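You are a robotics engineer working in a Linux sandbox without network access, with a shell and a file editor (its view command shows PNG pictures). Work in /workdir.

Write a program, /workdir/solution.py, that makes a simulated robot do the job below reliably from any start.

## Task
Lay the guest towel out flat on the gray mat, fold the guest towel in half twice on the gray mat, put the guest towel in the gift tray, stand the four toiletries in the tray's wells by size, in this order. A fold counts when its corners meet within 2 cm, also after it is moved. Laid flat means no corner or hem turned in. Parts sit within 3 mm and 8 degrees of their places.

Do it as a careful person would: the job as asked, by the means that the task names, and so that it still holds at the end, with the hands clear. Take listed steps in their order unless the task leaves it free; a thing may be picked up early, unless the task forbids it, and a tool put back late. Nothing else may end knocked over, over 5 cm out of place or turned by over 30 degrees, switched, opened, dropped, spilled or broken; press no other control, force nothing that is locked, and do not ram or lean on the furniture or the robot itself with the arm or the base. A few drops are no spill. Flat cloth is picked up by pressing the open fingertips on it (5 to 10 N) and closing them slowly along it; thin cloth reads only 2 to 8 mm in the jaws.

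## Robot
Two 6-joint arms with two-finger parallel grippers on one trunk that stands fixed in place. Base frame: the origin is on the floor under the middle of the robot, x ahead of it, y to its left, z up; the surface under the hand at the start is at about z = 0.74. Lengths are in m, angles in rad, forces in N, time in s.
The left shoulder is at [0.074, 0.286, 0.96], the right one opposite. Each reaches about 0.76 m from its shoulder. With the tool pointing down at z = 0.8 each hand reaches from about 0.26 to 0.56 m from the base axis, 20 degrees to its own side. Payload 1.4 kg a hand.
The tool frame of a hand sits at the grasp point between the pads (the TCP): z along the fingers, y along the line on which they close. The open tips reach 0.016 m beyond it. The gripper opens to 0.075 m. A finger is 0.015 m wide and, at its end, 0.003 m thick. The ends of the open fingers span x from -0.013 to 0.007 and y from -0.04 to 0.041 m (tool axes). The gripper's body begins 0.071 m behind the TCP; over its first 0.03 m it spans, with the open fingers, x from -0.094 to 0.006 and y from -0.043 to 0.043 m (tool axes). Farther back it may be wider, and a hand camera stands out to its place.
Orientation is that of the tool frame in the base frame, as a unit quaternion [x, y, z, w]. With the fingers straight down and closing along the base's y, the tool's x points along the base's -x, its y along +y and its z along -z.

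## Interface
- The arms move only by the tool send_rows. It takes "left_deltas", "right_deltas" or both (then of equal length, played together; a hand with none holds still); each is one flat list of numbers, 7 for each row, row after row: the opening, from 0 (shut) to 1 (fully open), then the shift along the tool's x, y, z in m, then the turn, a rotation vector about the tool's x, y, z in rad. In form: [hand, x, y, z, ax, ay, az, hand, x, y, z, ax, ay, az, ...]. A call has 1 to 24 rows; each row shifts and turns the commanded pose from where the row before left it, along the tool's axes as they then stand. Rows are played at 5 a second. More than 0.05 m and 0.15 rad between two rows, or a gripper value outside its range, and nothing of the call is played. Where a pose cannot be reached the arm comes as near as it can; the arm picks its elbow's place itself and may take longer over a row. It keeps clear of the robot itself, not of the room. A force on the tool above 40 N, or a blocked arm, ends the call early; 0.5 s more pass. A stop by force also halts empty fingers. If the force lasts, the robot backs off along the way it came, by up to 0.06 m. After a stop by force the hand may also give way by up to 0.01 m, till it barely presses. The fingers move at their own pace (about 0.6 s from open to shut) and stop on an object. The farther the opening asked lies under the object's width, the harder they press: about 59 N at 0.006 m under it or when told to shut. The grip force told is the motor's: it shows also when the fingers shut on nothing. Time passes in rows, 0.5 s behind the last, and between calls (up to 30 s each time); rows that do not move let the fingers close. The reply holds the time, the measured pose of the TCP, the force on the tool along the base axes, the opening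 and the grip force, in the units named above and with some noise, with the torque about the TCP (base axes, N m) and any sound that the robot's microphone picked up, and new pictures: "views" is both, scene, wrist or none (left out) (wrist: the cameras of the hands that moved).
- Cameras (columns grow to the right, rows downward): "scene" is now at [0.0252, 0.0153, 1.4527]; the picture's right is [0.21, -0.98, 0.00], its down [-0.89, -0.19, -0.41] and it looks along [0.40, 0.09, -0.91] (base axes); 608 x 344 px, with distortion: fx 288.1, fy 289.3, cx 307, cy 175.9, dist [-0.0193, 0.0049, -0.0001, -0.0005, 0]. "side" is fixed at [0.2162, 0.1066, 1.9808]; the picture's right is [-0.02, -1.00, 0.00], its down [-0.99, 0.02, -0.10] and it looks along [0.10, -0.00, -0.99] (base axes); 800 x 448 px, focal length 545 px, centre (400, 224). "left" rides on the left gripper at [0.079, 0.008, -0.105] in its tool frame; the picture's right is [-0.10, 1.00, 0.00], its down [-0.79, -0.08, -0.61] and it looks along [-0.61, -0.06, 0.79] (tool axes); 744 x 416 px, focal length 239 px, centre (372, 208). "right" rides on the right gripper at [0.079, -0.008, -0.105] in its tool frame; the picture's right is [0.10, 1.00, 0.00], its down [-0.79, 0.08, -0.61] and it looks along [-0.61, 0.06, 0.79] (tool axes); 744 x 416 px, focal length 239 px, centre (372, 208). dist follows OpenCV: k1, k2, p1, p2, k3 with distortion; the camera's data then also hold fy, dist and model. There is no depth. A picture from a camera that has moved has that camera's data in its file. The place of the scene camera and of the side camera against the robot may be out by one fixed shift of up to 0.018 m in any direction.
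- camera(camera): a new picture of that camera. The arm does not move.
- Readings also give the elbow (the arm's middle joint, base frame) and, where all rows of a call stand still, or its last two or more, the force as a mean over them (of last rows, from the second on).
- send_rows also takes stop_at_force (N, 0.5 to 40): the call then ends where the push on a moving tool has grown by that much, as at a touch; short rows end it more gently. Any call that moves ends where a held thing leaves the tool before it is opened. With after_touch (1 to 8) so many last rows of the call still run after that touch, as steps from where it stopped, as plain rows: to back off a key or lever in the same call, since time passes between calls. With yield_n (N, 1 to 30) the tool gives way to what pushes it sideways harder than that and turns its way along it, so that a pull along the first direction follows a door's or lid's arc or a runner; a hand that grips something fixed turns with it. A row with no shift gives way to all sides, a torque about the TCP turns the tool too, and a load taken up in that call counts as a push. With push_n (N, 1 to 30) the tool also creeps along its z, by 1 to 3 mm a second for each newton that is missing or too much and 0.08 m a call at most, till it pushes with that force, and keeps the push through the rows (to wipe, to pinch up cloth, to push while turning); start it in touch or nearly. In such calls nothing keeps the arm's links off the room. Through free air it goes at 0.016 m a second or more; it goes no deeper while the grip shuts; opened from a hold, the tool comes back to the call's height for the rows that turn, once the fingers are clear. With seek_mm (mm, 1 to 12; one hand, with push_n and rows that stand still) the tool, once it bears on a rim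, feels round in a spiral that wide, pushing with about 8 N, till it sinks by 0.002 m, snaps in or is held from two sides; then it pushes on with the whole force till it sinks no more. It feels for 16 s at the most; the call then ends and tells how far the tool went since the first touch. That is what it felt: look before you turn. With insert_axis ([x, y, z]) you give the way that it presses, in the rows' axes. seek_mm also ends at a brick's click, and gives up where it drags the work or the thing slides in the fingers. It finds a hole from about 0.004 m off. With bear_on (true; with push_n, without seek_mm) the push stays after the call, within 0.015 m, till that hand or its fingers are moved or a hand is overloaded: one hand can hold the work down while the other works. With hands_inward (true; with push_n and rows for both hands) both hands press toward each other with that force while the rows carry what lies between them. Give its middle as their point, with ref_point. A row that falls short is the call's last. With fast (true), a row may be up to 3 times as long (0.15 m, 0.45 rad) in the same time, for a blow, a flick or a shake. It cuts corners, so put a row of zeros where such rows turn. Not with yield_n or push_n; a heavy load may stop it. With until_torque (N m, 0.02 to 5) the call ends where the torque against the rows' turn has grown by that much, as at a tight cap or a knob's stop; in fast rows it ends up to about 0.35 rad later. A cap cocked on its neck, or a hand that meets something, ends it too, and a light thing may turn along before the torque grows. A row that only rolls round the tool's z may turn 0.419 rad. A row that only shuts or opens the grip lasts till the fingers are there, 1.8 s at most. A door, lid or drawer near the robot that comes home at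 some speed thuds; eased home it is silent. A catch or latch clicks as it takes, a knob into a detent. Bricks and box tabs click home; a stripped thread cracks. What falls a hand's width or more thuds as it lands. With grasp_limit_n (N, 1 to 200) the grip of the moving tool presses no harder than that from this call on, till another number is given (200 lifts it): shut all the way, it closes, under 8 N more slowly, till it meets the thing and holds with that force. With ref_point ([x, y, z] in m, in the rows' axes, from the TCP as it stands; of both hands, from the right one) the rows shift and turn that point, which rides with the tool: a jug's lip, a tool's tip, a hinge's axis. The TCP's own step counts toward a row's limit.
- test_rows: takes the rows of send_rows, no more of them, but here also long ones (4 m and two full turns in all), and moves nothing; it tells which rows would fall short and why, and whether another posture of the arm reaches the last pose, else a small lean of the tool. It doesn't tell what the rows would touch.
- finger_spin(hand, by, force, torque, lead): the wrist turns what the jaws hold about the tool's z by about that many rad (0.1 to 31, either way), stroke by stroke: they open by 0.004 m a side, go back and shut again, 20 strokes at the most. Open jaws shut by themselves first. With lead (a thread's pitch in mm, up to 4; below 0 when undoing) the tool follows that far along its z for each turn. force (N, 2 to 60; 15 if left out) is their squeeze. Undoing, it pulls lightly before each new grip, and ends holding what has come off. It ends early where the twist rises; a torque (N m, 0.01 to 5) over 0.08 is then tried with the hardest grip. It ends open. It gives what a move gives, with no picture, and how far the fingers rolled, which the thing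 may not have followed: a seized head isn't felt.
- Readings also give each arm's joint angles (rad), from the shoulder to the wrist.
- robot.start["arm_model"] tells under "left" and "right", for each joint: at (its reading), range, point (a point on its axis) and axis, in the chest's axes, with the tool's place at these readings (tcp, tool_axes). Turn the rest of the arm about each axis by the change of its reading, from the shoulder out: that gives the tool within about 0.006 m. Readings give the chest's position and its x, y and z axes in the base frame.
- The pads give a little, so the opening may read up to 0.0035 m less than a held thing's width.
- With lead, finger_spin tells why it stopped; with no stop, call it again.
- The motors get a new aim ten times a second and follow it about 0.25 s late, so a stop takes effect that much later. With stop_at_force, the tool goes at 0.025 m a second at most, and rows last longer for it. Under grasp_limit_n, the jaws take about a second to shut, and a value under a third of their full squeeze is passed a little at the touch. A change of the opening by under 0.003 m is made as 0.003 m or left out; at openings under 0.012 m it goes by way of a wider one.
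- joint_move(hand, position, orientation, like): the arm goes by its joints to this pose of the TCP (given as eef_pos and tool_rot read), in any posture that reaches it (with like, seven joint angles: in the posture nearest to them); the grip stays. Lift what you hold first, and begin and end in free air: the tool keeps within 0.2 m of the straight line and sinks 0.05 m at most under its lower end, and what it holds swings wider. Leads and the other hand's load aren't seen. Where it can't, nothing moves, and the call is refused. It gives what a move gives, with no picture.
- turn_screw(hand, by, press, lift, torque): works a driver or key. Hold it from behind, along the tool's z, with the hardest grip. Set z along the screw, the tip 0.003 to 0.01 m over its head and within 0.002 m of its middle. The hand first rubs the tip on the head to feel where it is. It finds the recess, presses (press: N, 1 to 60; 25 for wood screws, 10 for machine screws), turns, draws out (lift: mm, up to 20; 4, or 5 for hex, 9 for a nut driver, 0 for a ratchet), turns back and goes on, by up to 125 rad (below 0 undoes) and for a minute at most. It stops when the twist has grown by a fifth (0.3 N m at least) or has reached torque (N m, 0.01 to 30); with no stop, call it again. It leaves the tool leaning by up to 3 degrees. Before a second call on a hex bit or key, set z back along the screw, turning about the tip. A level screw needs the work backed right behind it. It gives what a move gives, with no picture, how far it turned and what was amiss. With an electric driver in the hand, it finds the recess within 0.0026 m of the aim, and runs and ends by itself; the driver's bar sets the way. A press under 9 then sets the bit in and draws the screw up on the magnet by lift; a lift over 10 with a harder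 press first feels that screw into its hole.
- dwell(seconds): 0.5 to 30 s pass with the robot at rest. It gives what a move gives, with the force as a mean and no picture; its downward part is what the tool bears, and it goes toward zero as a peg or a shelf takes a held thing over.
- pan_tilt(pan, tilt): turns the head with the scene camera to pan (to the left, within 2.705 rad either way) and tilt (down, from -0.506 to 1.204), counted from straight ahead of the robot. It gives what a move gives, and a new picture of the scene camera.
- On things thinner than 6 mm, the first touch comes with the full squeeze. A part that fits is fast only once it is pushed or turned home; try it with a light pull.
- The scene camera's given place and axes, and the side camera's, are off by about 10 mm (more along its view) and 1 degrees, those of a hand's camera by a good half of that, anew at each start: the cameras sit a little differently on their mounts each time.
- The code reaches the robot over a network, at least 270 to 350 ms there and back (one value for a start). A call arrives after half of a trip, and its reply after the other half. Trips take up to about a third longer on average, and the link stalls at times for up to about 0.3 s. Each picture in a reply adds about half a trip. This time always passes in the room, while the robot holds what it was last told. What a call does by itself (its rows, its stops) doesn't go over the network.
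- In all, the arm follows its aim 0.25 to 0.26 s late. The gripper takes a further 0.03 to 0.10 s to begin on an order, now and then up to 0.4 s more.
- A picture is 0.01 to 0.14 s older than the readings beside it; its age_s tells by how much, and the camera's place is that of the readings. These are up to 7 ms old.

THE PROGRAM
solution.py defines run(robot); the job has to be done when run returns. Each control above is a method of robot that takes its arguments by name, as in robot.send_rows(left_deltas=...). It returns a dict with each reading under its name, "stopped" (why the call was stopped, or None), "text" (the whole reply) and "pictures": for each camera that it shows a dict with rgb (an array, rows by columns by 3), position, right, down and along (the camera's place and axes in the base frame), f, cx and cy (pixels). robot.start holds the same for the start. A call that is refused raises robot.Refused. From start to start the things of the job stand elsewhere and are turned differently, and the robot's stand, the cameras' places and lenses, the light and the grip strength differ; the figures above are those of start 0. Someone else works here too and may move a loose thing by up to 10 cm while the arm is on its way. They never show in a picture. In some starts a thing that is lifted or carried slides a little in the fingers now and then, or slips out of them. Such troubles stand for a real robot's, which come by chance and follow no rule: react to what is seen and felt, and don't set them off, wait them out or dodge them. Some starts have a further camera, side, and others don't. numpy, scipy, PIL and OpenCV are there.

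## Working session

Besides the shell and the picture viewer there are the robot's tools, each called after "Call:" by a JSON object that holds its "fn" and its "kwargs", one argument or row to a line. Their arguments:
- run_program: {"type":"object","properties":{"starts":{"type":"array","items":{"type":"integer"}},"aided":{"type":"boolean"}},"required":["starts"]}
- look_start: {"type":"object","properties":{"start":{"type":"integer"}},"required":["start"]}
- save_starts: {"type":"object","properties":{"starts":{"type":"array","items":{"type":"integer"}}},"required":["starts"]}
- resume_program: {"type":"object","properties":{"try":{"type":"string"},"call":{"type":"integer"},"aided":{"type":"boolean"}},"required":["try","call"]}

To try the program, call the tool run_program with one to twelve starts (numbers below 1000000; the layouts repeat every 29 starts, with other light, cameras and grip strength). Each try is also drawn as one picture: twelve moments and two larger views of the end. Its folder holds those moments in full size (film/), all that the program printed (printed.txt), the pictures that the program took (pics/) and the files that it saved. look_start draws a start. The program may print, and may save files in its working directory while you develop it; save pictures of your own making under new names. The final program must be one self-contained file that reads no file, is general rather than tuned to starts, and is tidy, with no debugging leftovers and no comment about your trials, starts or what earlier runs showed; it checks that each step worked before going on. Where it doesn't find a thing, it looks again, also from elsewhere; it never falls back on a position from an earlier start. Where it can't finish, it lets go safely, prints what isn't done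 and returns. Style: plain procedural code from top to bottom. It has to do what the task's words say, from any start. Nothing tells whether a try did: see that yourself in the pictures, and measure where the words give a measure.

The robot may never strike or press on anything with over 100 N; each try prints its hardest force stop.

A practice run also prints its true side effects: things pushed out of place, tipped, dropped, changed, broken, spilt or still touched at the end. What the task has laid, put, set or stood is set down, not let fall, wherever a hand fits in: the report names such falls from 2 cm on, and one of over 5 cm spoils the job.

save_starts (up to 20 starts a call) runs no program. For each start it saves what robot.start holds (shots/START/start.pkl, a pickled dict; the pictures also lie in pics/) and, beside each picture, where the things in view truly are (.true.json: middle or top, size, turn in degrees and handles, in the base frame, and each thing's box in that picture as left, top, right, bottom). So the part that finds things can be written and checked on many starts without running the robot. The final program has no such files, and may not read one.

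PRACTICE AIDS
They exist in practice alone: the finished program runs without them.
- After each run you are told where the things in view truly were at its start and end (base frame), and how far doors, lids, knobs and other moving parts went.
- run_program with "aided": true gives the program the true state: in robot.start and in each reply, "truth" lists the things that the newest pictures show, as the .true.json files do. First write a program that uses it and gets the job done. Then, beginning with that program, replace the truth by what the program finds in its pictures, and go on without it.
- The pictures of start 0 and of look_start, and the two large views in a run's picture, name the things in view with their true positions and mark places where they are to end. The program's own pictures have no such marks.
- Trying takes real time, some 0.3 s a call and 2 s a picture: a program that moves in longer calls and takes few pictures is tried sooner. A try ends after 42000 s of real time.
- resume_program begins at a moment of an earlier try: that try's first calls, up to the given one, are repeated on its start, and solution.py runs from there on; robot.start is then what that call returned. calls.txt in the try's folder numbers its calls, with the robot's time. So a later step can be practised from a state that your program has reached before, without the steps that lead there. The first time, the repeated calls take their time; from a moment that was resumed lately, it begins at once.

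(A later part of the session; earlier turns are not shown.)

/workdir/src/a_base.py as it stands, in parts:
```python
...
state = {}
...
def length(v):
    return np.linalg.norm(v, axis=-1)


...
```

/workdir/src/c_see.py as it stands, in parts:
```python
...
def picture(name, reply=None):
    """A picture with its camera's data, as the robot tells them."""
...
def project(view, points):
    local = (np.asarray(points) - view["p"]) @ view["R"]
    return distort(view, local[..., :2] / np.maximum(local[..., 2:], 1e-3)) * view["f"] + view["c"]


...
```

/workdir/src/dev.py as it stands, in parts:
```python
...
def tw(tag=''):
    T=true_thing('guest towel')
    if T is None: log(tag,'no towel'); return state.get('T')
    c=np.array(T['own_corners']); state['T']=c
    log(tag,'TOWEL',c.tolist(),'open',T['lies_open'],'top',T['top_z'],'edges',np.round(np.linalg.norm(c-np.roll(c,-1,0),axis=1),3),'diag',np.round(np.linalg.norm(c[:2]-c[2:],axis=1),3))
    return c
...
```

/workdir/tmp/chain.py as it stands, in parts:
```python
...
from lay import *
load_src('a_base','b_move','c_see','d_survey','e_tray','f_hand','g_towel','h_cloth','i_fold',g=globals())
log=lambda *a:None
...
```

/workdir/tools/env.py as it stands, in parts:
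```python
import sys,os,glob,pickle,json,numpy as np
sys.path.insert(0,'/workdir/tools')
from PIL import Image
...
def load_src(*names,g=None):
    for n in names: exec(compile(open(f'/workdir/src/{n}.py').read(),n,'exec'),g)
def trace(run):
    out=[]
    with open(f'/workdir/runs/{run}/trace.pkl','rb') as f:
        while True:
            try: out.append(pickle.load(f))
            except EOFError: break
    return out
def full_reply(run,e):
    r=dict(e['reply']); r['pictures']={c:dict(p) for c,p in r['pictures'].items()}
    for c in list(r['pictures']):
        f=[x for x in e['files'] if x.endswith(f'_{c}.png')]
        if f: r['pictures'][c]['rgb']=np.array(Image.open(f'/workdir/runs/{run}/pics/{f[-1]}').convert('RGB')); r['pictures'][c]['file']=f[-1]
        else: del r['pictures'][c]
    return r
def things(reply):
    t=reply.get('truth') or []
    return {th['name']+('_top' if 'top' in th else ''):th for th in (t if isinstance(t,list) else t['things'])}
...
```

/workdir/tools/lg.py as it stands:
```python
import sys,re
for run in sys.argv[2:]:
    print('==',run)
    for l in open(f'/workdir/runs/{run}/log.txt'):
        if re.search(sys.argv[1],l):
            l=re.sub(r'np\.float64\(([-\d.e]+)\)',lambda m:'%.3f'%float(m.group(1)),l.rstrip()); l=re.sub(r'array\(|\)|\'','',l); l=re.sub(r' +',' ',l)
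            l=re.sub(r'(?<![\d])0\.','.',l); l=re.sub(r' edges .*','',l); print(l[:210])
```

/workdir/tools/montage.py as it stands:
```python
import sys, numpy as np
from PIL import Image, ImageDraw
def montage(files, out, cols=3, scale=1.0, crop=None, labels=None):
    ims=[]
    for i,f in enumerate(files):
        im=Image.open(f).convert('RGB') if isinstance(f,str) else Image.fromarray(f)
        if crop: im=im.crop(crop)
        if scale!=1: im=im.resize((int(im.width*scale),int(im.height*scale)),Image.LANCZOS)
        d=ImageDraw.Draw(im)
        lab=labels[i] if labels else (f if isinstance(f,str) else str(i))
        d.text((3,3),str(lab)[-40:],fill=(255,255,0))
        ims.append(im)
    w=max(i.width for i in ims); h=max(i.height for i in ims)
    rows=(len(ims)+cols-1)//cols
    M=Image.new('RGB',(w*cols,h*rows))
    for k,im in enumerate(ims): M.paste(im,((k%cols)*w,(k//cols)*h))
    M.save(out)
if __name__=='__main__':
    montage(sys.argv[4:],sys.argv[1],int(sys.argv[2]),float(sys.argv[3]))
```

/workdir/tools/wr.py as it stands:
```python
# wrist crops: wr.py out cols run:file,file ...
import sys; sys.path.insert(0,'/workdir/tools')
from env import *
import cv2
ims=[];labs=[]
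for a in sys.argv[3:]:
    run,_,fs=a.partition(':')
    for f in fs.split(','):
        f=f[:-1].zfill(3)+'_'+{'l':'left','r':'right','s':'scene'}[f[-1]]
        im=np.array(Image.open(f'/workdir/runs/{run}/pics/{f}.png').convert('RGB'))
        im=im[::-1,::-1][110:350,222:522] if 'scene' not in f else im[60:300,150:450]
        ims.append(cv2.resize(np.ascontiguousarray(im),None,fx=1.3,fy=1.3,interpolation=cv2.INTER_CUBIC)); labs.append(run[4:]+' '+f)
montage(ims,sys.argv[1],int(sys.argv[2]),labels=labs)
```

View /workdir/tmp/a.png

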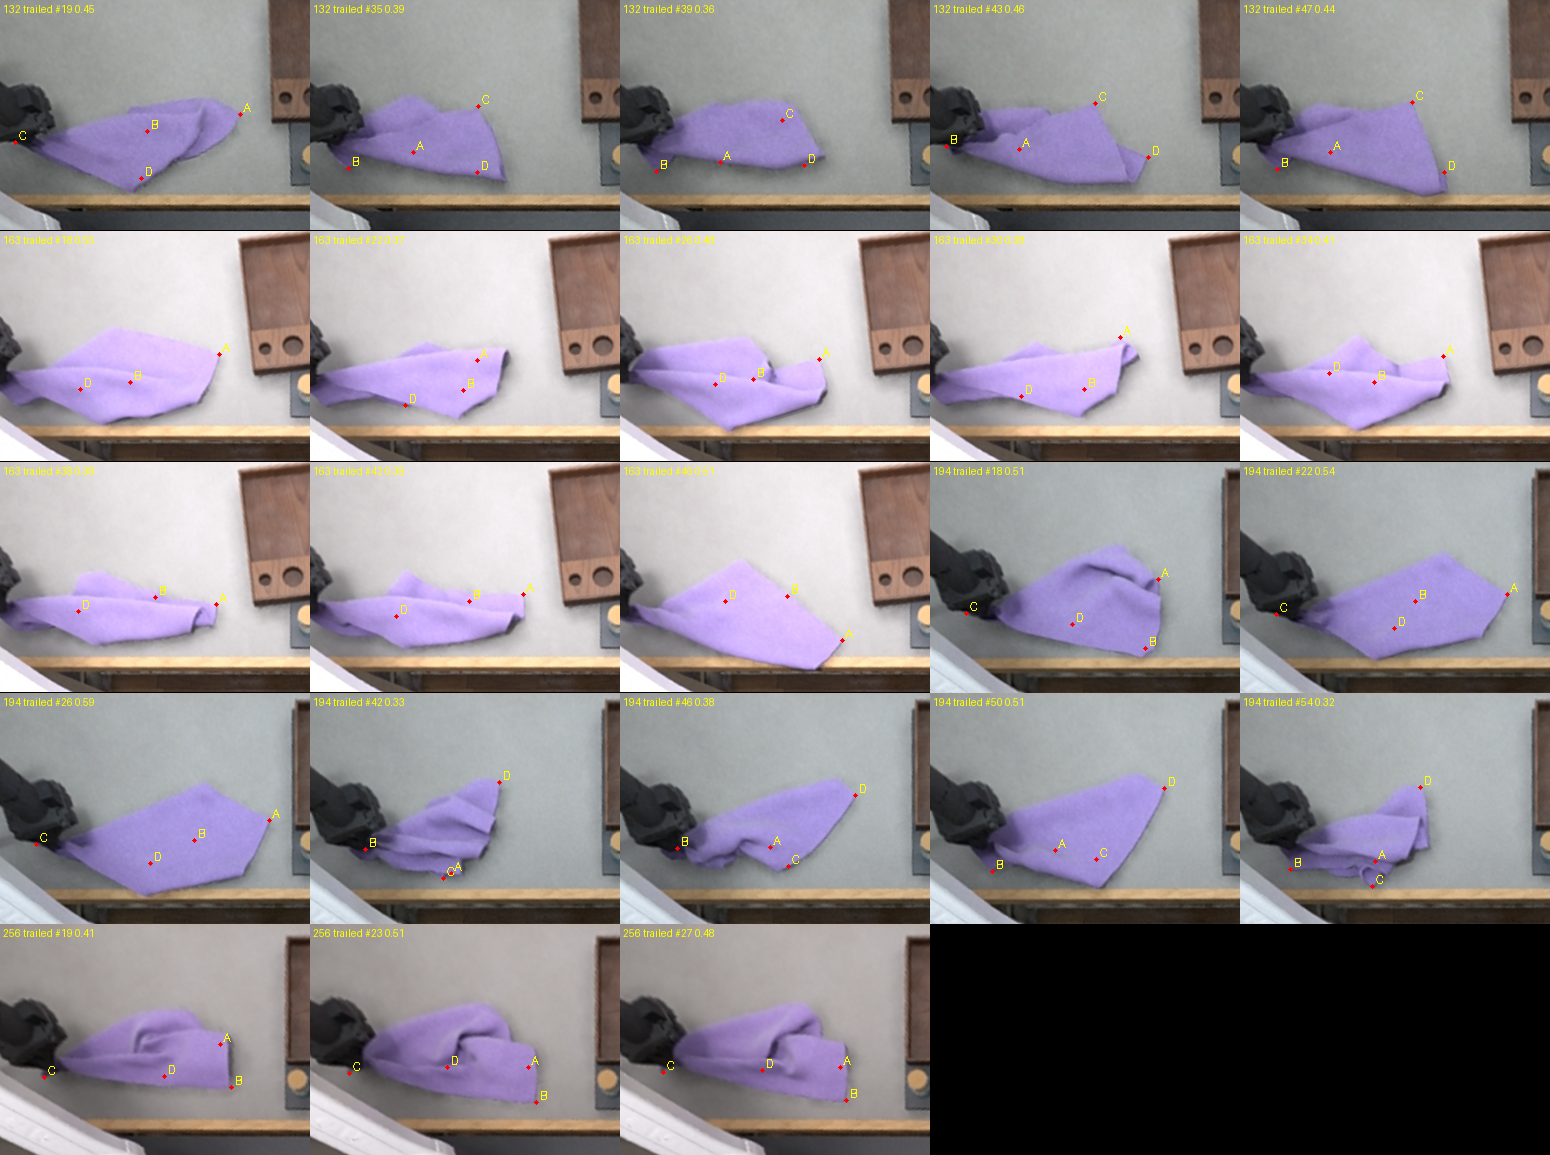

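View /workdir/tmp/b.png

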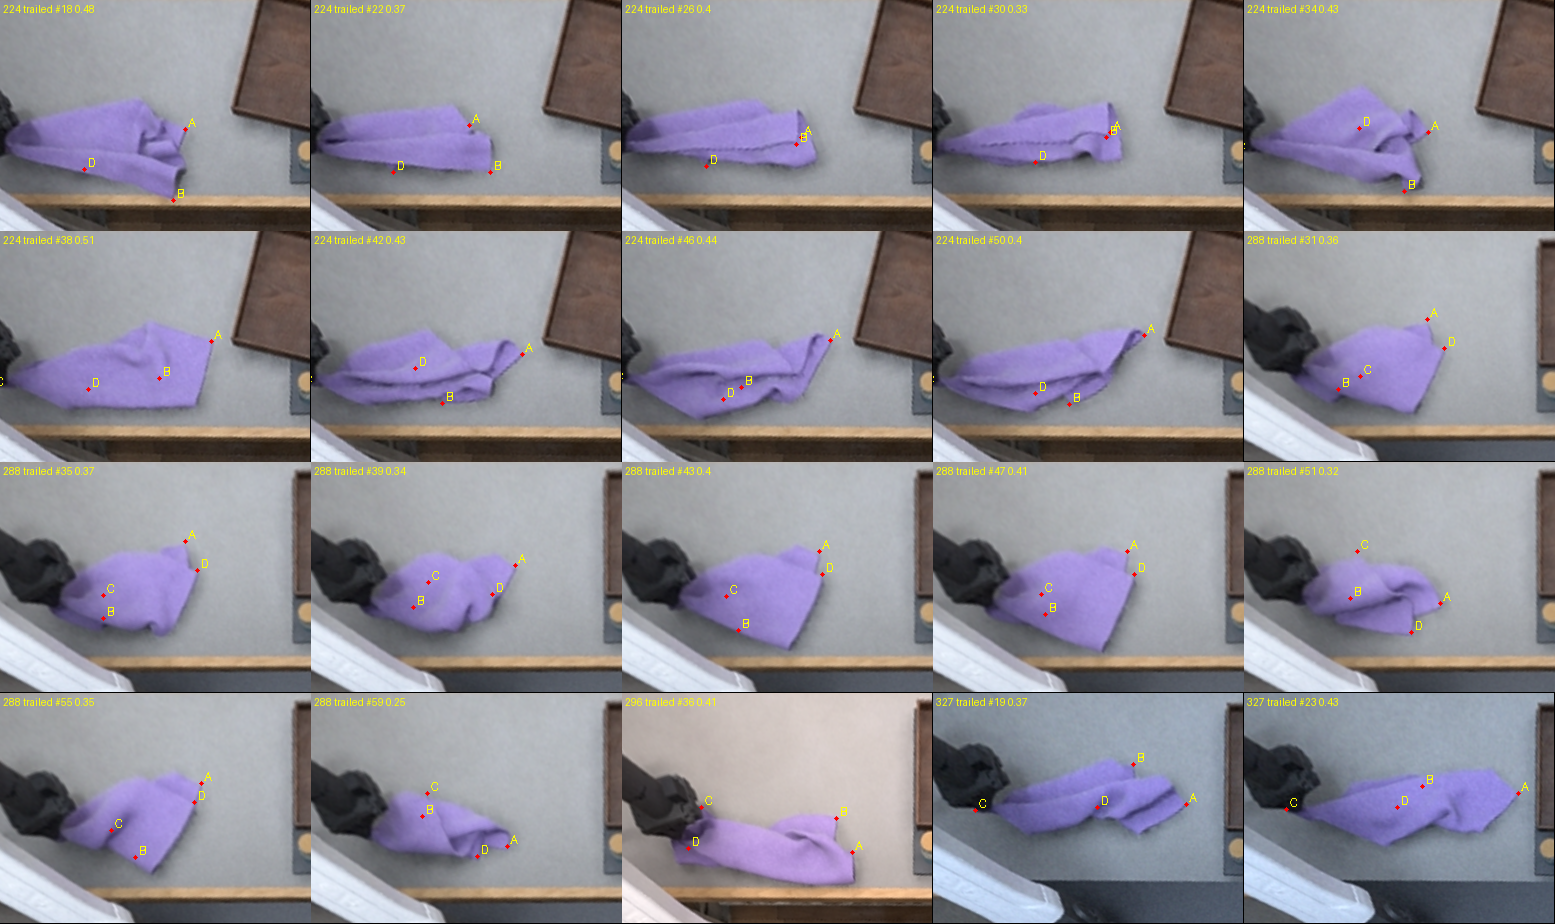

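```bash
cd /workdir && cat > tmp/t6.py <<'E'
import sys; sys.path.insert(0,'/workdir/tools')
from env import *
import cv2
load_src('a_base','b_move','c_see','d_survey',g=globals())
ims=[];labs=[]
for run,ns in (('016_start194',range(1,12)),('016_start99',range(1,12))):
    tr=trace(run); state.update(tr[-1]['st'])
    for n in ns:
        r=full_reply(run,tr[n])
        for c in r['pictures']:
            if c=='right' or (c=='scene' and n<3): continue
            v=picture(c,r); T=things(full_reply(run,tr[6]))['guest towel']; C=np.array(T['own_corners'])
            ctr=project(v,np.array(T['centre']))
            d=length(v['p']-T['centre']); s=0.17*v['f'][0]/d
            if not(20<ctr[0]<v['rgb'].shape[1]-20 and 20<ctr[1]<v['rgb'].shape[0]-20): continue
            k=190/s; M=np.array([[k,0,195-k*ctr[0]],[0,k,195-k*ctr[1]]]); im=cv2.warpAffine(v['rgb'],M,(390,390),flags=cv2.INTER_CUBIC)
            for q,nm in zip(project(v,C),'ABCD'):
                q=(M@[*q,1]).astype(int); cv2.circle(im,tuple(map(int,q)),3,(255,0,0),-1); cv2.putText(im,nm,(int(q[0])+3,int(q[1])-3),0,0.5,(255,255,0))
            ims.append(im); labs.append(f'{run[4:]} {n} {c}')
montage(ims[:12],'tmp/a.png',4,labels=labs[:12])
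E
python3 tmp/t6.py; grep -h TOWEL runs/006_start312/log.txt | cut -c1-20 | tr '\n' ' '; grep -h TOWEL runs/008_start0/log.txt | cut -c1-20 | tr '\n' ' '; ls runs | tr '\n' ' '
```

```text
[0] start TOWEL [[0. [19] start TOWEL [[0 [39] hung TOWEL [[0. [50] C moved TOWEL [ [72] hung2 TOWEL [[0 [78] laid TOWEL [[0. [84] released TOWEL  [14] look0 TOWEL [[0 [31] hung TOWEL [[0. [41] look1 TOWEL [[0 [72] hung2 TOWEL [[0 [77] laid TOWEL [[0. [83] look2 TOWEL [[0 [106] hung2 TOWEL [[ [110] laid TOWEL [[0 [117] look3 TOWEL [[ [139] hung2 TOWEL [[ [144] laid TOWEL [[0 [150] look4 TOWEL [[ [189] look5 TOWEL [[ [211] over TOWEL [[0 [216] folded TOWEL [ [223] fold1 TOWEL [[ [243] over2 TOWEL [[ [248] folded2 TOWEL  [255] fold2 TOWEL [[ [271] carried TOWEL  [275] set TOWEL [[0. [281] moved TOWEL [[ 003_start0 004_start0 004_start29 004_start58 005_start0 005_start1 005_start15 005_start25 005_start29 005_start36 005_start38 005_start58 005_start65 005_start67 005_start7 005_start9 006_start0 006_start100 006_start117 006_start151 006_start189 006_start219 006_start257 006_start269 006_start31 006_start312 006_start329 006_start62 007_start0 007_start29 008_start0 008_start100 008_start117 008_start151 008_start189 008_start219 008_start257 008_start269 008_start31 008_start312 008_start329 008_start62 009_start0 010_start0 011_start0 012_start0 013_start0 014_start0 015_start123 015_start166 015_start180 015_start215 015_start235 015_start277 015_start314 015_start338 015_start348 015_start44 015_start60 015_start97 016_start132 016_start163 016_start194 016_start224 016_start256 016_start288 016_start296 016_start3 016_start327 016_start34 016_start68 016_start99 
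```

View /workdir/tmp/a.png

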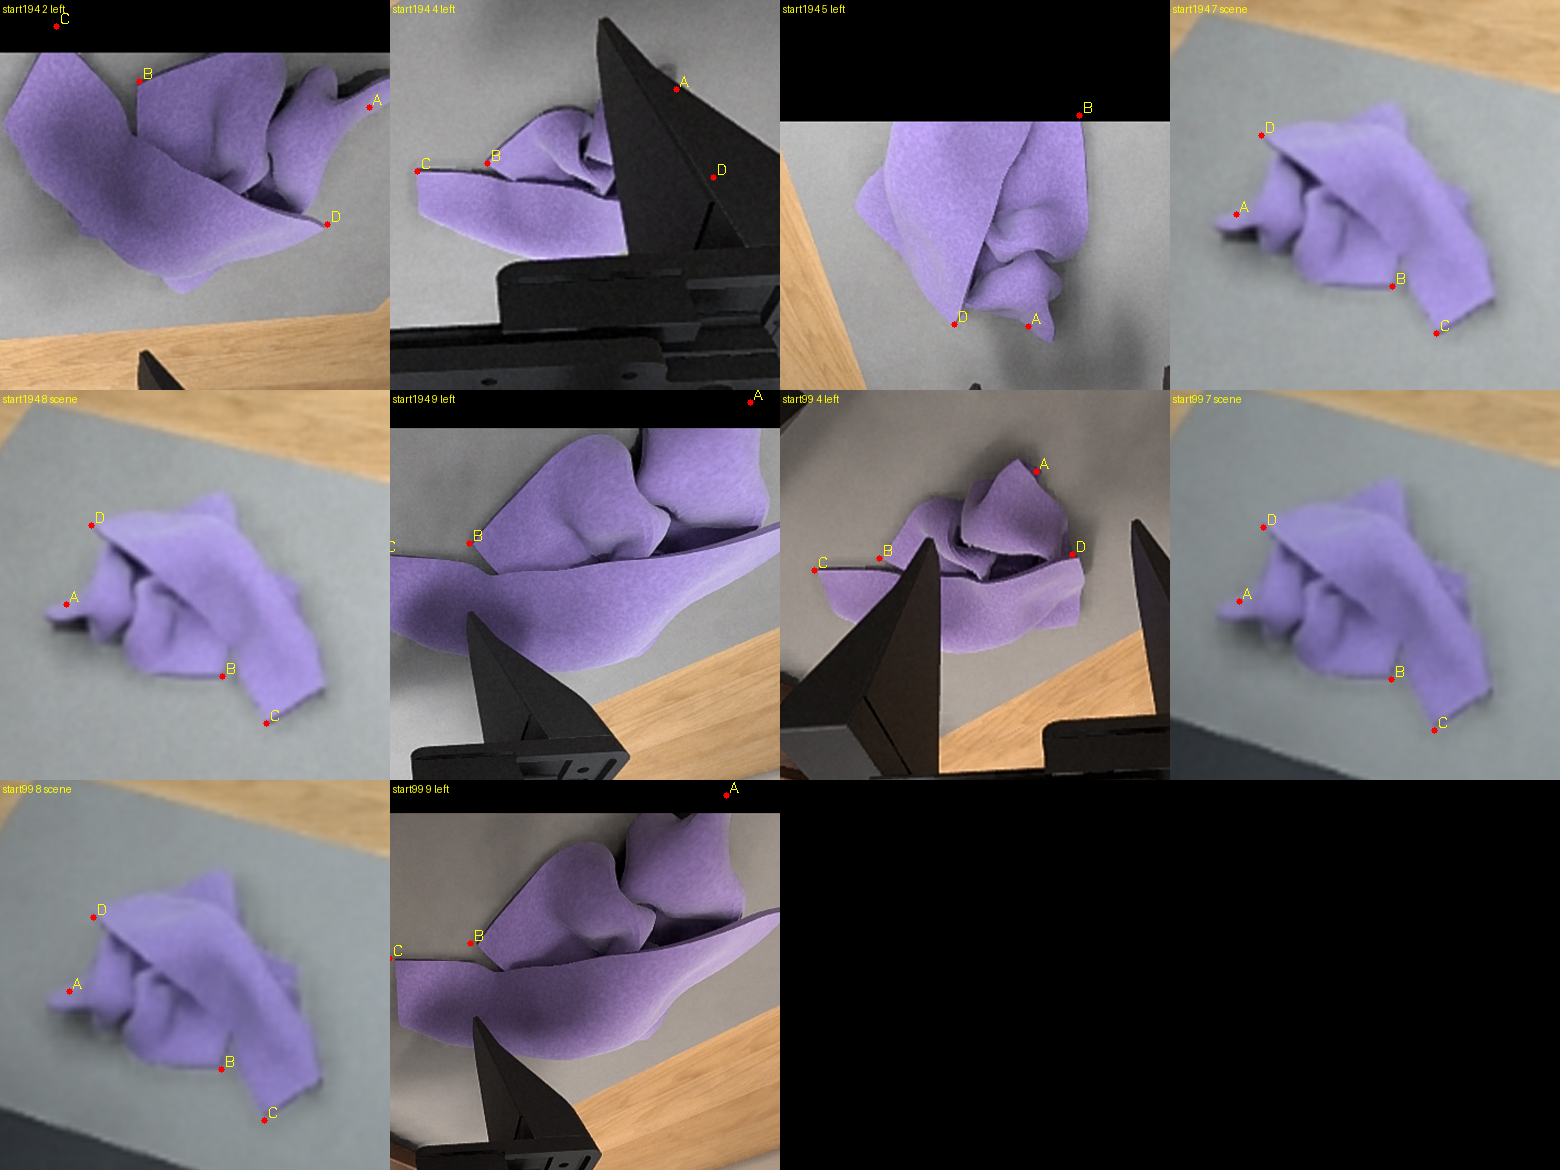

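```bash
cd /workdir && python3 tools/plan.py tmp/a.png 5 'C moved|look1' 006 008; cat src/x2.py | head -70; grep -h "^\[.*\] *{" runs/008_start*/log.txt | head -12; for d in runs/006_start*; do echo $d $(grep -v '^  #' $d/log.txt | head -2 | cut -c1-100); done
```

```text
def truth_solids():
    t,b=true_thing('gift tray'),true_thing('black prep board')
    if t: state['solids']['tray']=(np.array([*t['centre'][:2],np.radians(t['yaw'])]),TRAY_HALF,0,RIM)
    state['solids']['board']=(np.array([*b['centre'][:2],np.radians(b['yaw']+90)]) if b else state['mat']+[-0.01,-0.28,0],BOARD_HALF,0,BOARD_TOP)
    for k in ['hand cream pot','bath salts tube','rose oil vial','balm stick']:
        t=true_thing(k)
        if t: state['solids'][k]=(np.array([*t['centre'][:2],0]),np.zeros(2),max(t['size'][:2])/2,t['foot_top_z'][1])
def scene(tag,hands):
    if hands: park(hands)
    view=look('scene'); c=tw(tag)
    rim,shown=towel_outline(view)
    T=tips(rim,shown); log('area',round(area(rim)/LONG/SHORT,3),'tips',[(t['at'].round(3).tolist(),round(float(t['angle']),1)) for t in T])
    return c,rim,shown,T
def play(legs,**k):
    return move({h:[l[h] for l in legs] for h in legs[0]},**k)
def hang(tip,centre,place,H,twist):
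    job=tip_job('left',tip)
    if not pinch({'left':job}): log('MISS'); return let_go(['left'])
    goal=from_frame([0.05,-LONG/2+0.05],place); d=unit(goal-from_frame([0.19,LONG/2],place))
    yaw=unwound('left',job['at'],job['held_yaw']); y2=wrap(yaw+heading(d)-heading(tip['out'])+twist+0.5)-0.5; y2=np.clip(y2,-2.1,1.0)
    log('hang',H,yaw,y2)
    a=aimed_tip('left'); top=goal-d*(H+0.03)*0.95
    if H<0.4: path=[air_step('left',at(a[:2]*0.6+top*0.4,0.745+H*0.55),yaw),air_step('left',at(top,0.745+H),(yaw+y2)/2),step(rows=2)]
    else:
        path=[air_step('left',at(centre,0.745+H*0.4),yaw),air_step('left',at(centre,0.745+H),yaw)]
        path+=[air_step('left',at(centre+(top-centre)*t,0.745+H),yaw+(y2-yaw)*t) for t in(0.33,0.66,1)]+[step(rows=3)]
    move({'left':path},speed=0.045,views='scene'); tw('hung')
    move({'left':[air_step('left',at(top+(goal-top)*t,0.755+H*z),y2) for t,z in((0.2,0.8),(0.5,0.45),(0.8,0.15),(1,0))]},speed=0.04)
    let_go(['left'],0.035)
def spread(jobs,place,span=0.335):
    if not pinch(jobs): log('MISS'); return let_go(HANDS)
    u,w=ray(place[2]),left_of(ray(place[2])); yaws={}; y0={}
    for h,j in jobs.items():
        b=bearing(h,from_frame([0,SIDE[h]*0.17],place)); y0[h]=unwound(h,j['at'],j['held_yaw'])
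        yaws[h]=b+np.clip(y0[h]+wrap(heading(-u+w*SIDE[h])-heading(j['out']))-b,-1.6,1.6)
    log('spread',y0,yaws)
    def both(x,z,wd=span,rows=1): return {h:air_step(h,at(from_frame([x,SIDE[h]*wd/2],place),z),yaws[h],rows=rows) for h in HANDS}
    mid={h:air_step(h,at(aimed_tip(h)[:2]*0.6+0.4*from_frame([0.1,SIDE[h]*span/2],place),0.9),(y0[h]+yaws[h])/2) for h in HANDS}
    ok=play([mid,both(0.12,1.03,span-0.02),both(0.17,1.04),both(0.17,1.04,rows=2)],speed=0.04,views='scene'); tw('hung2')
    log('held',{h:grip_width(h) for h in jobs},length(fingertip('left')-fingertip('right')))
    play([both(SHORT+0.05,1.02),both(SHORT+0.05,1.015,rows=2),both(SHORT+0.01,0.96),both(0.125,0.81),both(0.06,0.765),both(0.03,0.757)],speed=0.035); tw('laid')
    let_go(HANDS)
def order(c,place):
    L=in_frame(c,place)
    def pick(sx,sy): return c[np.argmax((L-L.mean(0))@np.array([sx/SHORT,sy/LONG])),:2]
    return pick(-1,1),pick(-1,-1),pick(1,1),pick(1,-1)
def run(robot):
    n=startno(); robot=Spy(robot); begin(robot); v=n//29%12
    ok=survey(); log('survey',ok,state.get('mat'),state.get('caltray'),true_thing('gift tray'))
    truth_solids()
    place=state['place']=work_place(); log('variant',v); hands=[]; hangs=0
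    for attempt in range(6):
        c,rim,shown,T=scene(f'look{attempt}',hands); hands=HANDS
        flat=flat_corners(rim,shown)
        if flat is not None:
            nl,nr,fl,fr=order(flat,place); u=unit(fl+fr-nl-nr); w=left_of(u)
            cost=job_axes('right',hem_job(nr,u,w))[1]; log('FLAT',cost,flat.tolist())
            if cost<10: break
        options=[]
        for score,a,b in long_hems(rim,T):
            r,l=sorted((a,b),key=lambda t:t['at'][1])
            jobs={'left':tip_job('left',l),'right':tip_job('right',r)}
            costs=[job_axes(h,jobs[h])[1] for h in HANDS]; log('pair',round(score,2),l['at'],r['at'],costs)
            if max(costs)<10: options.append(jobs)
        if options and attempt: spread(options[0],place); continue
        if attempt==5: return
        centre=rim.mean(0)
        tip=min(T,key=lambda t:t['angle']-8*length(t['at']-centre)+job_axes('left',tip_job('left',t))[1])
        if attempt==0: tip=min(T,key=lambda t:length(t['at']-c[2,:2]))
[14] survey True [ 0.3736  0.1874 -0.007 ] [ 0.4016 -0.1119  4.7067] {'name': 'gift tray', 'centre': [0.401, -0.11, 0.762], 'size': [0.254, 0.24, 0.024], 'yaw': -90.0, 'tilt': 0, 'foot_top_z': [0.75, 0.774]}
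[14] survey True [ 0.3686  0.2376 -0.0024] [ 0.3986 -0.0615  4.7111] {'name': 'gift tray', 'centre': [0.401, -0.06, 0.762], 'size': [0.254, 0.24, 0.024], 'yaw': -90.0, 'tilt': 0, 'foot_top_z': [0.75, 0.774]}
[14] survey True [0.368  0.1877 0.0007] [0.3986 0.0106 4.7096] {'name': 'gift tray', 'centre': [0.401, 0.012, 0.762], 'size': [0.254, 0.24, 0.024], 'yaw': -90.0, 'tilt': 0, 'foot_top_z': [0.75, 0.774]}
[14] survey True [ 0.4716  0.2398 -0.0025] [ 0.5017 -0.0595  4.7108] {'name': 'gift tray', 'centre': [0.501, -0.06, 0.762], 'size': [0.254, 0.24, 0.024], 'yaw': -90.0, 'tilt': 0, 'foot_top_z': [0.75, 0.774]}
[14] survey True [0.4707 0.3358 0.0013] [0.5019 0.0371 4.7162] {'name': 'gift tray', 'centre': [0.501, 0.04, 0.762], 'size': [0.254, 0.24, 0.024], 'yaw': -90.0, 'tilt': 0, 'foot_top_z': [0.75, 0.774]}
[14] survey True [ 0.422   0.1409 -0.0037] [ 0.4902 -0.0994  3.1678] {'name': 'gift tray', 'centre': [0.49, -0.101, 0.762], 'size': [0.254, 0.24, 0.024], 'yaw': -178.0, 'tilt': 0, 'foot_top_z': [0.75, 0.774]}
[14] survey True [ 0.3719  0.2366 -0.0041] [0.4545 0.029  3.5677] {'name': 'gift tray', 'centre': [0.454, 0.032, 0.762], 'size': [0.254, 0.24, 0.024], 'yaw': -155.0, 'tilt': 0, 'foot_top_z': [0.75, 0.774]}
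[14] survey True [ 0.37    0.2877 -0.005 ] [ 0.3989 -0.0115  4.7079] {'name': 'gift tray', 'centre': [0.401, -0.01, 0.762], 'size': [0.254, 0.24, 0.024], 'yaw': -90.0, 'tilt': 0, 'foot_top_z': [0.75, 0.774]}
[14] survey True [0.4202 0.2392 0.0007] [ 0.4526 -0.0349  4.6654] {'name': 'gift tray', 'centre': [0.453, -0.035, 0.762], 'size': [0.254, 0.24, 0.024], 'yaw': -93.0, 'tilt': 0, 'foot_top_z': [0.75, 0.774]}
[14] survey True [0.4166 0.1352 0.0015] [ 0.5275 -0.0887  4.7121] {'name': 'gift tray', 'centre': [0.531, -0.085, 0.762], 'size': [0.254, 0.24, 0.024], 'yaw': -90.0, 'tilt': 0, 'foot_top_z': [0.75, 0.774]}
[14] survey True [ 0.3697  0.2337 -0.0017] [0.4682 0.0649 3.098 ] {'name': 'gift tray', 'centre': [0.469, 0.071, 0.762], 'size': [0.254, 0.24, 0.024], 'yaw': 178.0, 'tilt': 0, 'foot_top_z': [0.75, 0.774]}
[14] survey True [ 0.3699  0.2406 -0.0037] [ 0.4234 -0.0038  0.0369] {'name': 'gift tray', 'centre': [0.425, -0.005, 0.762], 'size': [0.254, 0.24, 0.024], 'yaw': 2.0, 'tilt': 0, 'foot_top_z': [0.75, 0.774]}
runs/006_start0 [0] start TOWEL [[0.353, 0.488, 0.743], [0.325, 0.331, 0.743], [0.294, 0.279, 0.743], [0.407, 0.476, [14] survey True [ 0.3737 0.1875 -0.0071] [ 0.4016 -0.1118 4.7062] {'name': 'gift tray', 'centre':
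runs/006_start100 [0] start TOWEL [[0.353, 0.538, 0.743], [0.325, 0.381, 0.743], [0.294, 0.329, 0.743], [0.407, 0.526, [14] survey True [ 0.3687 0.2373 -0.0022] [ 0.3988 -0.0617 4.7115] {'name': 'gift tray', 'centre':
runs/006_start117 [0] start TOWEL [[0.353, 0.488, 0.743], [0.325, 0.331, 0.743], [0.294, 0.279, 0.743], [0.407, 0.476, [14] survey True [0.3681 0.1877 0.0004] [0.3987 0.0106 4.709 ] {'name': 'gift tray', 'centre': [0.40
runs/006_start151 [0] start TOWEL [[0.453, 0.538, 0.743], [0.425, 0.381, 0.743], [0.394, 0.329, 0.743], [0.507, 0.526, [14] survey True [ 0.4717 0.2402 -0.0027] [ 0.5017 -0.0592 4.7108] {'name': 'gift tray', 'centre':
runs/006_start189 [0] start TOWEL [[0.453, 0.638, 0.743], [0.425, 0.481, 0.743], [0.394, 0.429, 0.743], [0.507, 0.626, [14] survey True [0.4706 0.3359 0.0012] [0.5018 0.0372 4.7162] {'name': 'gift tray', 'centre': [0.50
runs/006_start219 [0] start TOWEL [[0.403, 0.438, 0.743], [0.375, 0.281, 0.743], [0.344, 0.229, 0.743], [0.457, 0.426, [14] survey True [ 0.4221 0.1407 -0.0034] [ 0.4904 -0.0994 3.168 ] {'name': 'gift tray', 'centre':
runs/006_start257 [0] start TOWEL [[0.353, 0.538, 0.743], [0.325, 0.381, 0.743], [0.294, 0.329, 0.743], [0.407, 0.526, [14] survey True [ 0.3718 0.2363 -0.0047] [0.4545 0.0287 3.567 ] {'name': 'gift tray', 'centre': [0
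runs/006_start269 [0] start TOWEL [[0.353, 0.588, 0.743], [0.325, 0.432, 0.743], [0.294, 0.379, 0.743], [0.407, 0.576, [14] survey True [ 0.3699 0.2876 -0.0047] [ 0.399 -0.0115 4.7082] {'name': 'gift tray', 'centre':
runs/006_start31 [0] start TOWEL [[0.403, 0.538, 0.743], [0.375, 0.381, 0.743], [0.344, 0.329, 0.743], [0.457, 0.526, [14] survey True [0.42 0.2391 0.0005] [ 0.4525 -0.035 4.665 ] {'name': 'gift tray', 'centre': [0
runs/006_start312 [0] start TOWEL [[0.403, 0.438, 0.743], [0.375, 0.281, 0.743], [0.344, 0.229, 0.743], [0.457, 0.426, [14] survey True [0.4164 0.1352 0.0015] [ 0.5273 -0.0887 4.7122] {'name': 'gift tray', 'centre': [0
runs/006_start329 [0] start TOWEL [[0.353, 0.538, 0.743], [0.325, 0.382, 0.743], [0.294, 0.329, 0.743], [0.407, 0.526, [14] survey True [ 0.3699 0.2334 -0.0026] [0.4682 0.0647 3.0969] {'name': 'gift tray', 'centre': [0
runs/006_start62 [0] start TOWEL [[0.353, 0.538, 0.743], [0.325, 0.381, 0.743], [0.294, 0.329, 0.743], [0.407, 0.526, [14] survey True [ 0.3699 0.2405 -0.0042] [ 0.4235 -0.004 0.037 ] {'name': 'gift tray', 'centre':
```

View /workdir/tmp/a.png

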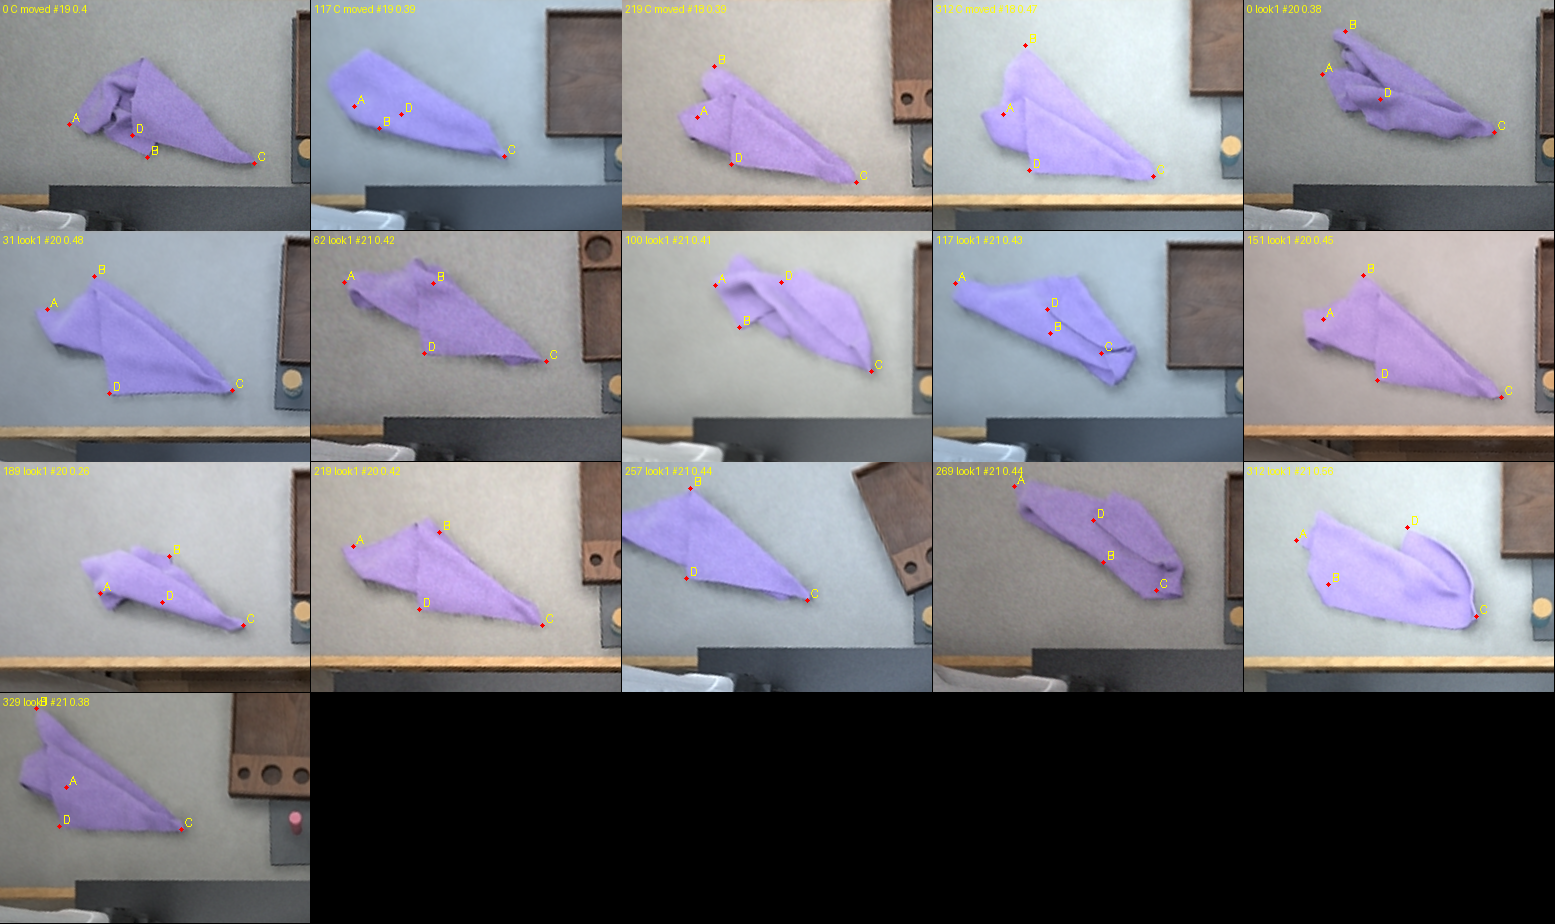

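```bash
cd /workdir && python3 tools/lg.py '^\[(1[0-9][0-9]|2[0-9][0-9])\]|^\[0\]' 016_start256 | cut -c1-200; awk '/^  #/ && $2 ~ /t=(1[0-9][0-9]|2[0-9][0-9])/' runs/016_start256/log.txt | grep png | sed -E "s/send_rows.*\['([0-9])/\1/" | awk '{printf "%s %s %s %s; ",$1,$2,$4,$5}'
```

```text
== 016_start256
[0] {glide: .012, from2: .065, from3: .04, depth2: .035, depth3: .045, high2: .125, cant: .5, short2: .0}
[100] opened TOWEL [[.506, .21, .744], [.262, .216, .744], [.258, .583, .743], [.508, .586, .746]] open .97 top .754
[100] pin left [.0124 .0047 .001 ]
[100] pin right [ .0027 -.002 .0006]
[106] look1 TOWEL [[.506, .21, .744], [.258, .215, .743], [.254, .582, .743], [.508, .586, .746]] open .99 top .749
[106] uneven [.6523 .2964 .5932 .5081 . ]
[106] FLAT
[111] drift right [-.004 -.0025] [1.575 .5 . ] [.2834 .2391]
[117] down right [-.0009 -.0016 -.0014] [ 1.576 -.0709 .4944]
[121] closed right [-.002 .0078 -.0012] .0053
[124] drift left [-.0015 .0015] [1.575 . . ] [.282 .568]
[130] down left [.0008 .0011 .0057] [ 1.5734 -.0743 .0058]
[134] closed left [ .0003 -.0018 .003 ] .0036
[137] lifted TOWEL [[.413, .213, .744], [.268, .225, .885], [.265, .589, .892], [.41, .585, .746]] open .62 top .9
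[140] hover TOWEL [[.412, .212, .744], [.336, .224, .798], [.338, .586, .8], [.405, .583, .746]] open .59 top .81
[140] far right [.3945 .217 ] [.4051 .2081] [.412 .212]
[140] landing .25632011235952595
[140] far left [.3954 .59 ] [.4043 .5886] [.405 .583]
[140] landing .0
[146] over TOWEL [[.419, .213, .744], [.388, .225, .762], [.388, .596, .758], [.41, .582, .746]] open .52 top .775
[146] set right [.0008 .0012 .0006] [.379 .24 ] [-4.7082 .6 .6 ]
[146] set left [ .0022 -.0005 -.0009] [.3784 .5805] [-4.7082 . . ]
[148] pinned TOWEL [[.419, .213, .744], [.39, .226, .758], [.389, .596, .753], [.411, .583, .744]] open .52 top .77
[151] opened TOWEL [[.418, .213, .744], [.415, .222, .761], [.388, .591, .751], [.423, .58, .743]] open .52 top .766
[151] pin right [.0059 .0011 .0054]
[151] pin left [-.0091 -.0038 .0042]
[157] fold1 TOWEL [[.417, .213, .744], [.414, .222, .761], [.397, .592, .754], [.428, .58, .746]] open .52 top .766
[157] uneven [2.5011 1.7672 1.7733 .7201 . ] [[.2975 .6163]
[157] fold2 .3371320343559643
[161] drift left [.0035 .0015] [-.0995 .25 . ] [.3552 .2467]
[165] down left [ .0008 -.0004 .0062] [-.0952 .1078 .2427]
[170] closed left [ .0051 -.0032 .0037] .0026
[175] arc TOWEL [[.454, .366, .744], [.414, .425, .859], [.396, .591, .754], [.427, .58, .746]] open .39 top .874
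[179] hover2 TOWEL [[.488, .467, .743], [.411, .569, .754], [.396, .591, .754], [.427, .58, .745]] open .35 top .798
[184] over TOWEL [[.488, .477, .743], [.409, .576, .756], [.403, .599, .755], [.433, .586, .745]] open .35 top .778
[184] set left [ .0018 .0017 -.0004] [.3644 .5649] [-.0245 .1 . ]
[185] pinned TOWEL [[.489, .477, .743], [.409, .579, .753], [.402, .601, .755], [.432, .588, .745]] open .35 top .775
[188] opened TOWEL [[.488, .496, .743], [.406, .597, .755], [.398, .623, .759], [.43, .611, .745]] open .35 top .777
[188] pin left [-.0015 -.007 .0025]
[193] fold2 TOWEL [[.489, .499, .743], [.412, .601, .75], [.404, .629, .753], [.432, .616, .745]] open .35 top .778
[193] uneven [3.2008 3.6394 1.264 3.6875 . ] [[.2991 .6436]
[193] into [(.390, [ 1.5708, -.15 , .4 ], [.3825, .1092], (.240, [-1.5708, . , .6 ], [.5115, .0661]]
[197] drift left [-.002 .007] [-.0266 .2 . ] [.3797 .5794]
[203] down left [-.0012 -.0006 .0032] [-.0284 -.1748 .1947]
[208] closed left [.001 .0021 .0027] .0063
[212] lifted4 TOWEL [[.453, .498, .839], [.414, .456, .99], [.403, .462, .974], [.412, .491, .971]] open .13 top .992
[218] hung4 TOWEL [[.346, -.05, .779], [.355, .024, .927], [.366, .038, .92], [.409, .058, .917]] open .16 top .952
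[226] over TOWEL [[.375, -.045, .773], [.517, .025, .784], [.527, .039, .773], [.548, .088, .767]] open .31 top .804
[226] set left [ .0037 -.0007 -.0033] [.5115 .0661] [-1.5708 . .6 ]
[228] pinned TOWEL [[.376, -.044, .774], [.519, .025, .782], [.529, .038, .77], [.548, .087, .766]] open .31 top .804
[230] opened TOWEL [[.377, -.044, .774], [.526, .025, .776], [.544, .03, .765], [.55, .09, .758]] open .31 top .803
[230] pin left [ .0077 -.0007 .0043]
[236] moved TOWEL [[.393, .038, .783], [.423, .259, .776], [.559, .04, .759], [.55, .09, .758]] open .33 top .8
[236] tray [[ .014 -.054]
#42 t=100.1 053_left.png', '053_right.png']; #43 t=102.2 054_left.png', '054_right.png']; #46 t=110.6 058_right.png'] ; #50 t=117.0 063_right.png'] ; #52 t=121.2 066_right.png'] ; #53 t=123.7 067_left.png'] ; #57 t=130.1 072_left.png'] ; #59 t=134.3 074_left.png'] ; #60 t=137.0 076_scene.png'] ; #61 t=139.6 077_left.png', '077_right.png']; #66 t=145.9 083_left.png', '083_right.png']; #67 t=147.7 084_left.png', '084_right.png']; #68 t=150.7 085_left.png', '085_right.png']; #69 t=152.7 086_left.png', '086_right.png']; #72 t=160.8 090_left.png'] ; #74 t=165.1 092_left.png'] ; #75 t=167.9 093_left.png'] ; #76 t=169.8 095_left.png'] ; #79 t=174.8 098_left.png', '098_scene.png']; #81 t=178.8 100_left.png', '100_scene.png']; #85 t=183.5 104_left.png'] ; #86 t=185.2 105_left.png'] ; #87 t=188.1 106_left.png'] ; #88 t=189.9 107_left.png'] ; #91 t=197.0 111_left.png'] ; #95 t=203.3 115_left.png'] ; #96 t=206.6 116_left.png'] ; #97 t=208.4 118_left.png'] ; #98 t=211.9 119_left.png', '119_scene.png']; #100 t=218.2 121_scene.png'] ; #105 t=226.0 126_left.png'] ; #106 t=227.6 127_left.png'] ; #107 t=230.5 128_left.png'] ; #108 t=232.2 130_left.png'] ; 
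```

```bash
cd /workdir && python3 tools/wr.py tmp/a.png 4 016_start256:63r,66r,77r,77l,83r,83l,85r,85l,86r,86l,90l,92l,93l,95l,100l,107l && python3 tools/plan.py tmp/b.png 5 'look1|lifted|fold1|arc|hover2|fold2|lifted4|hung4|moved' 016_start256
```

```text
(no output)
```

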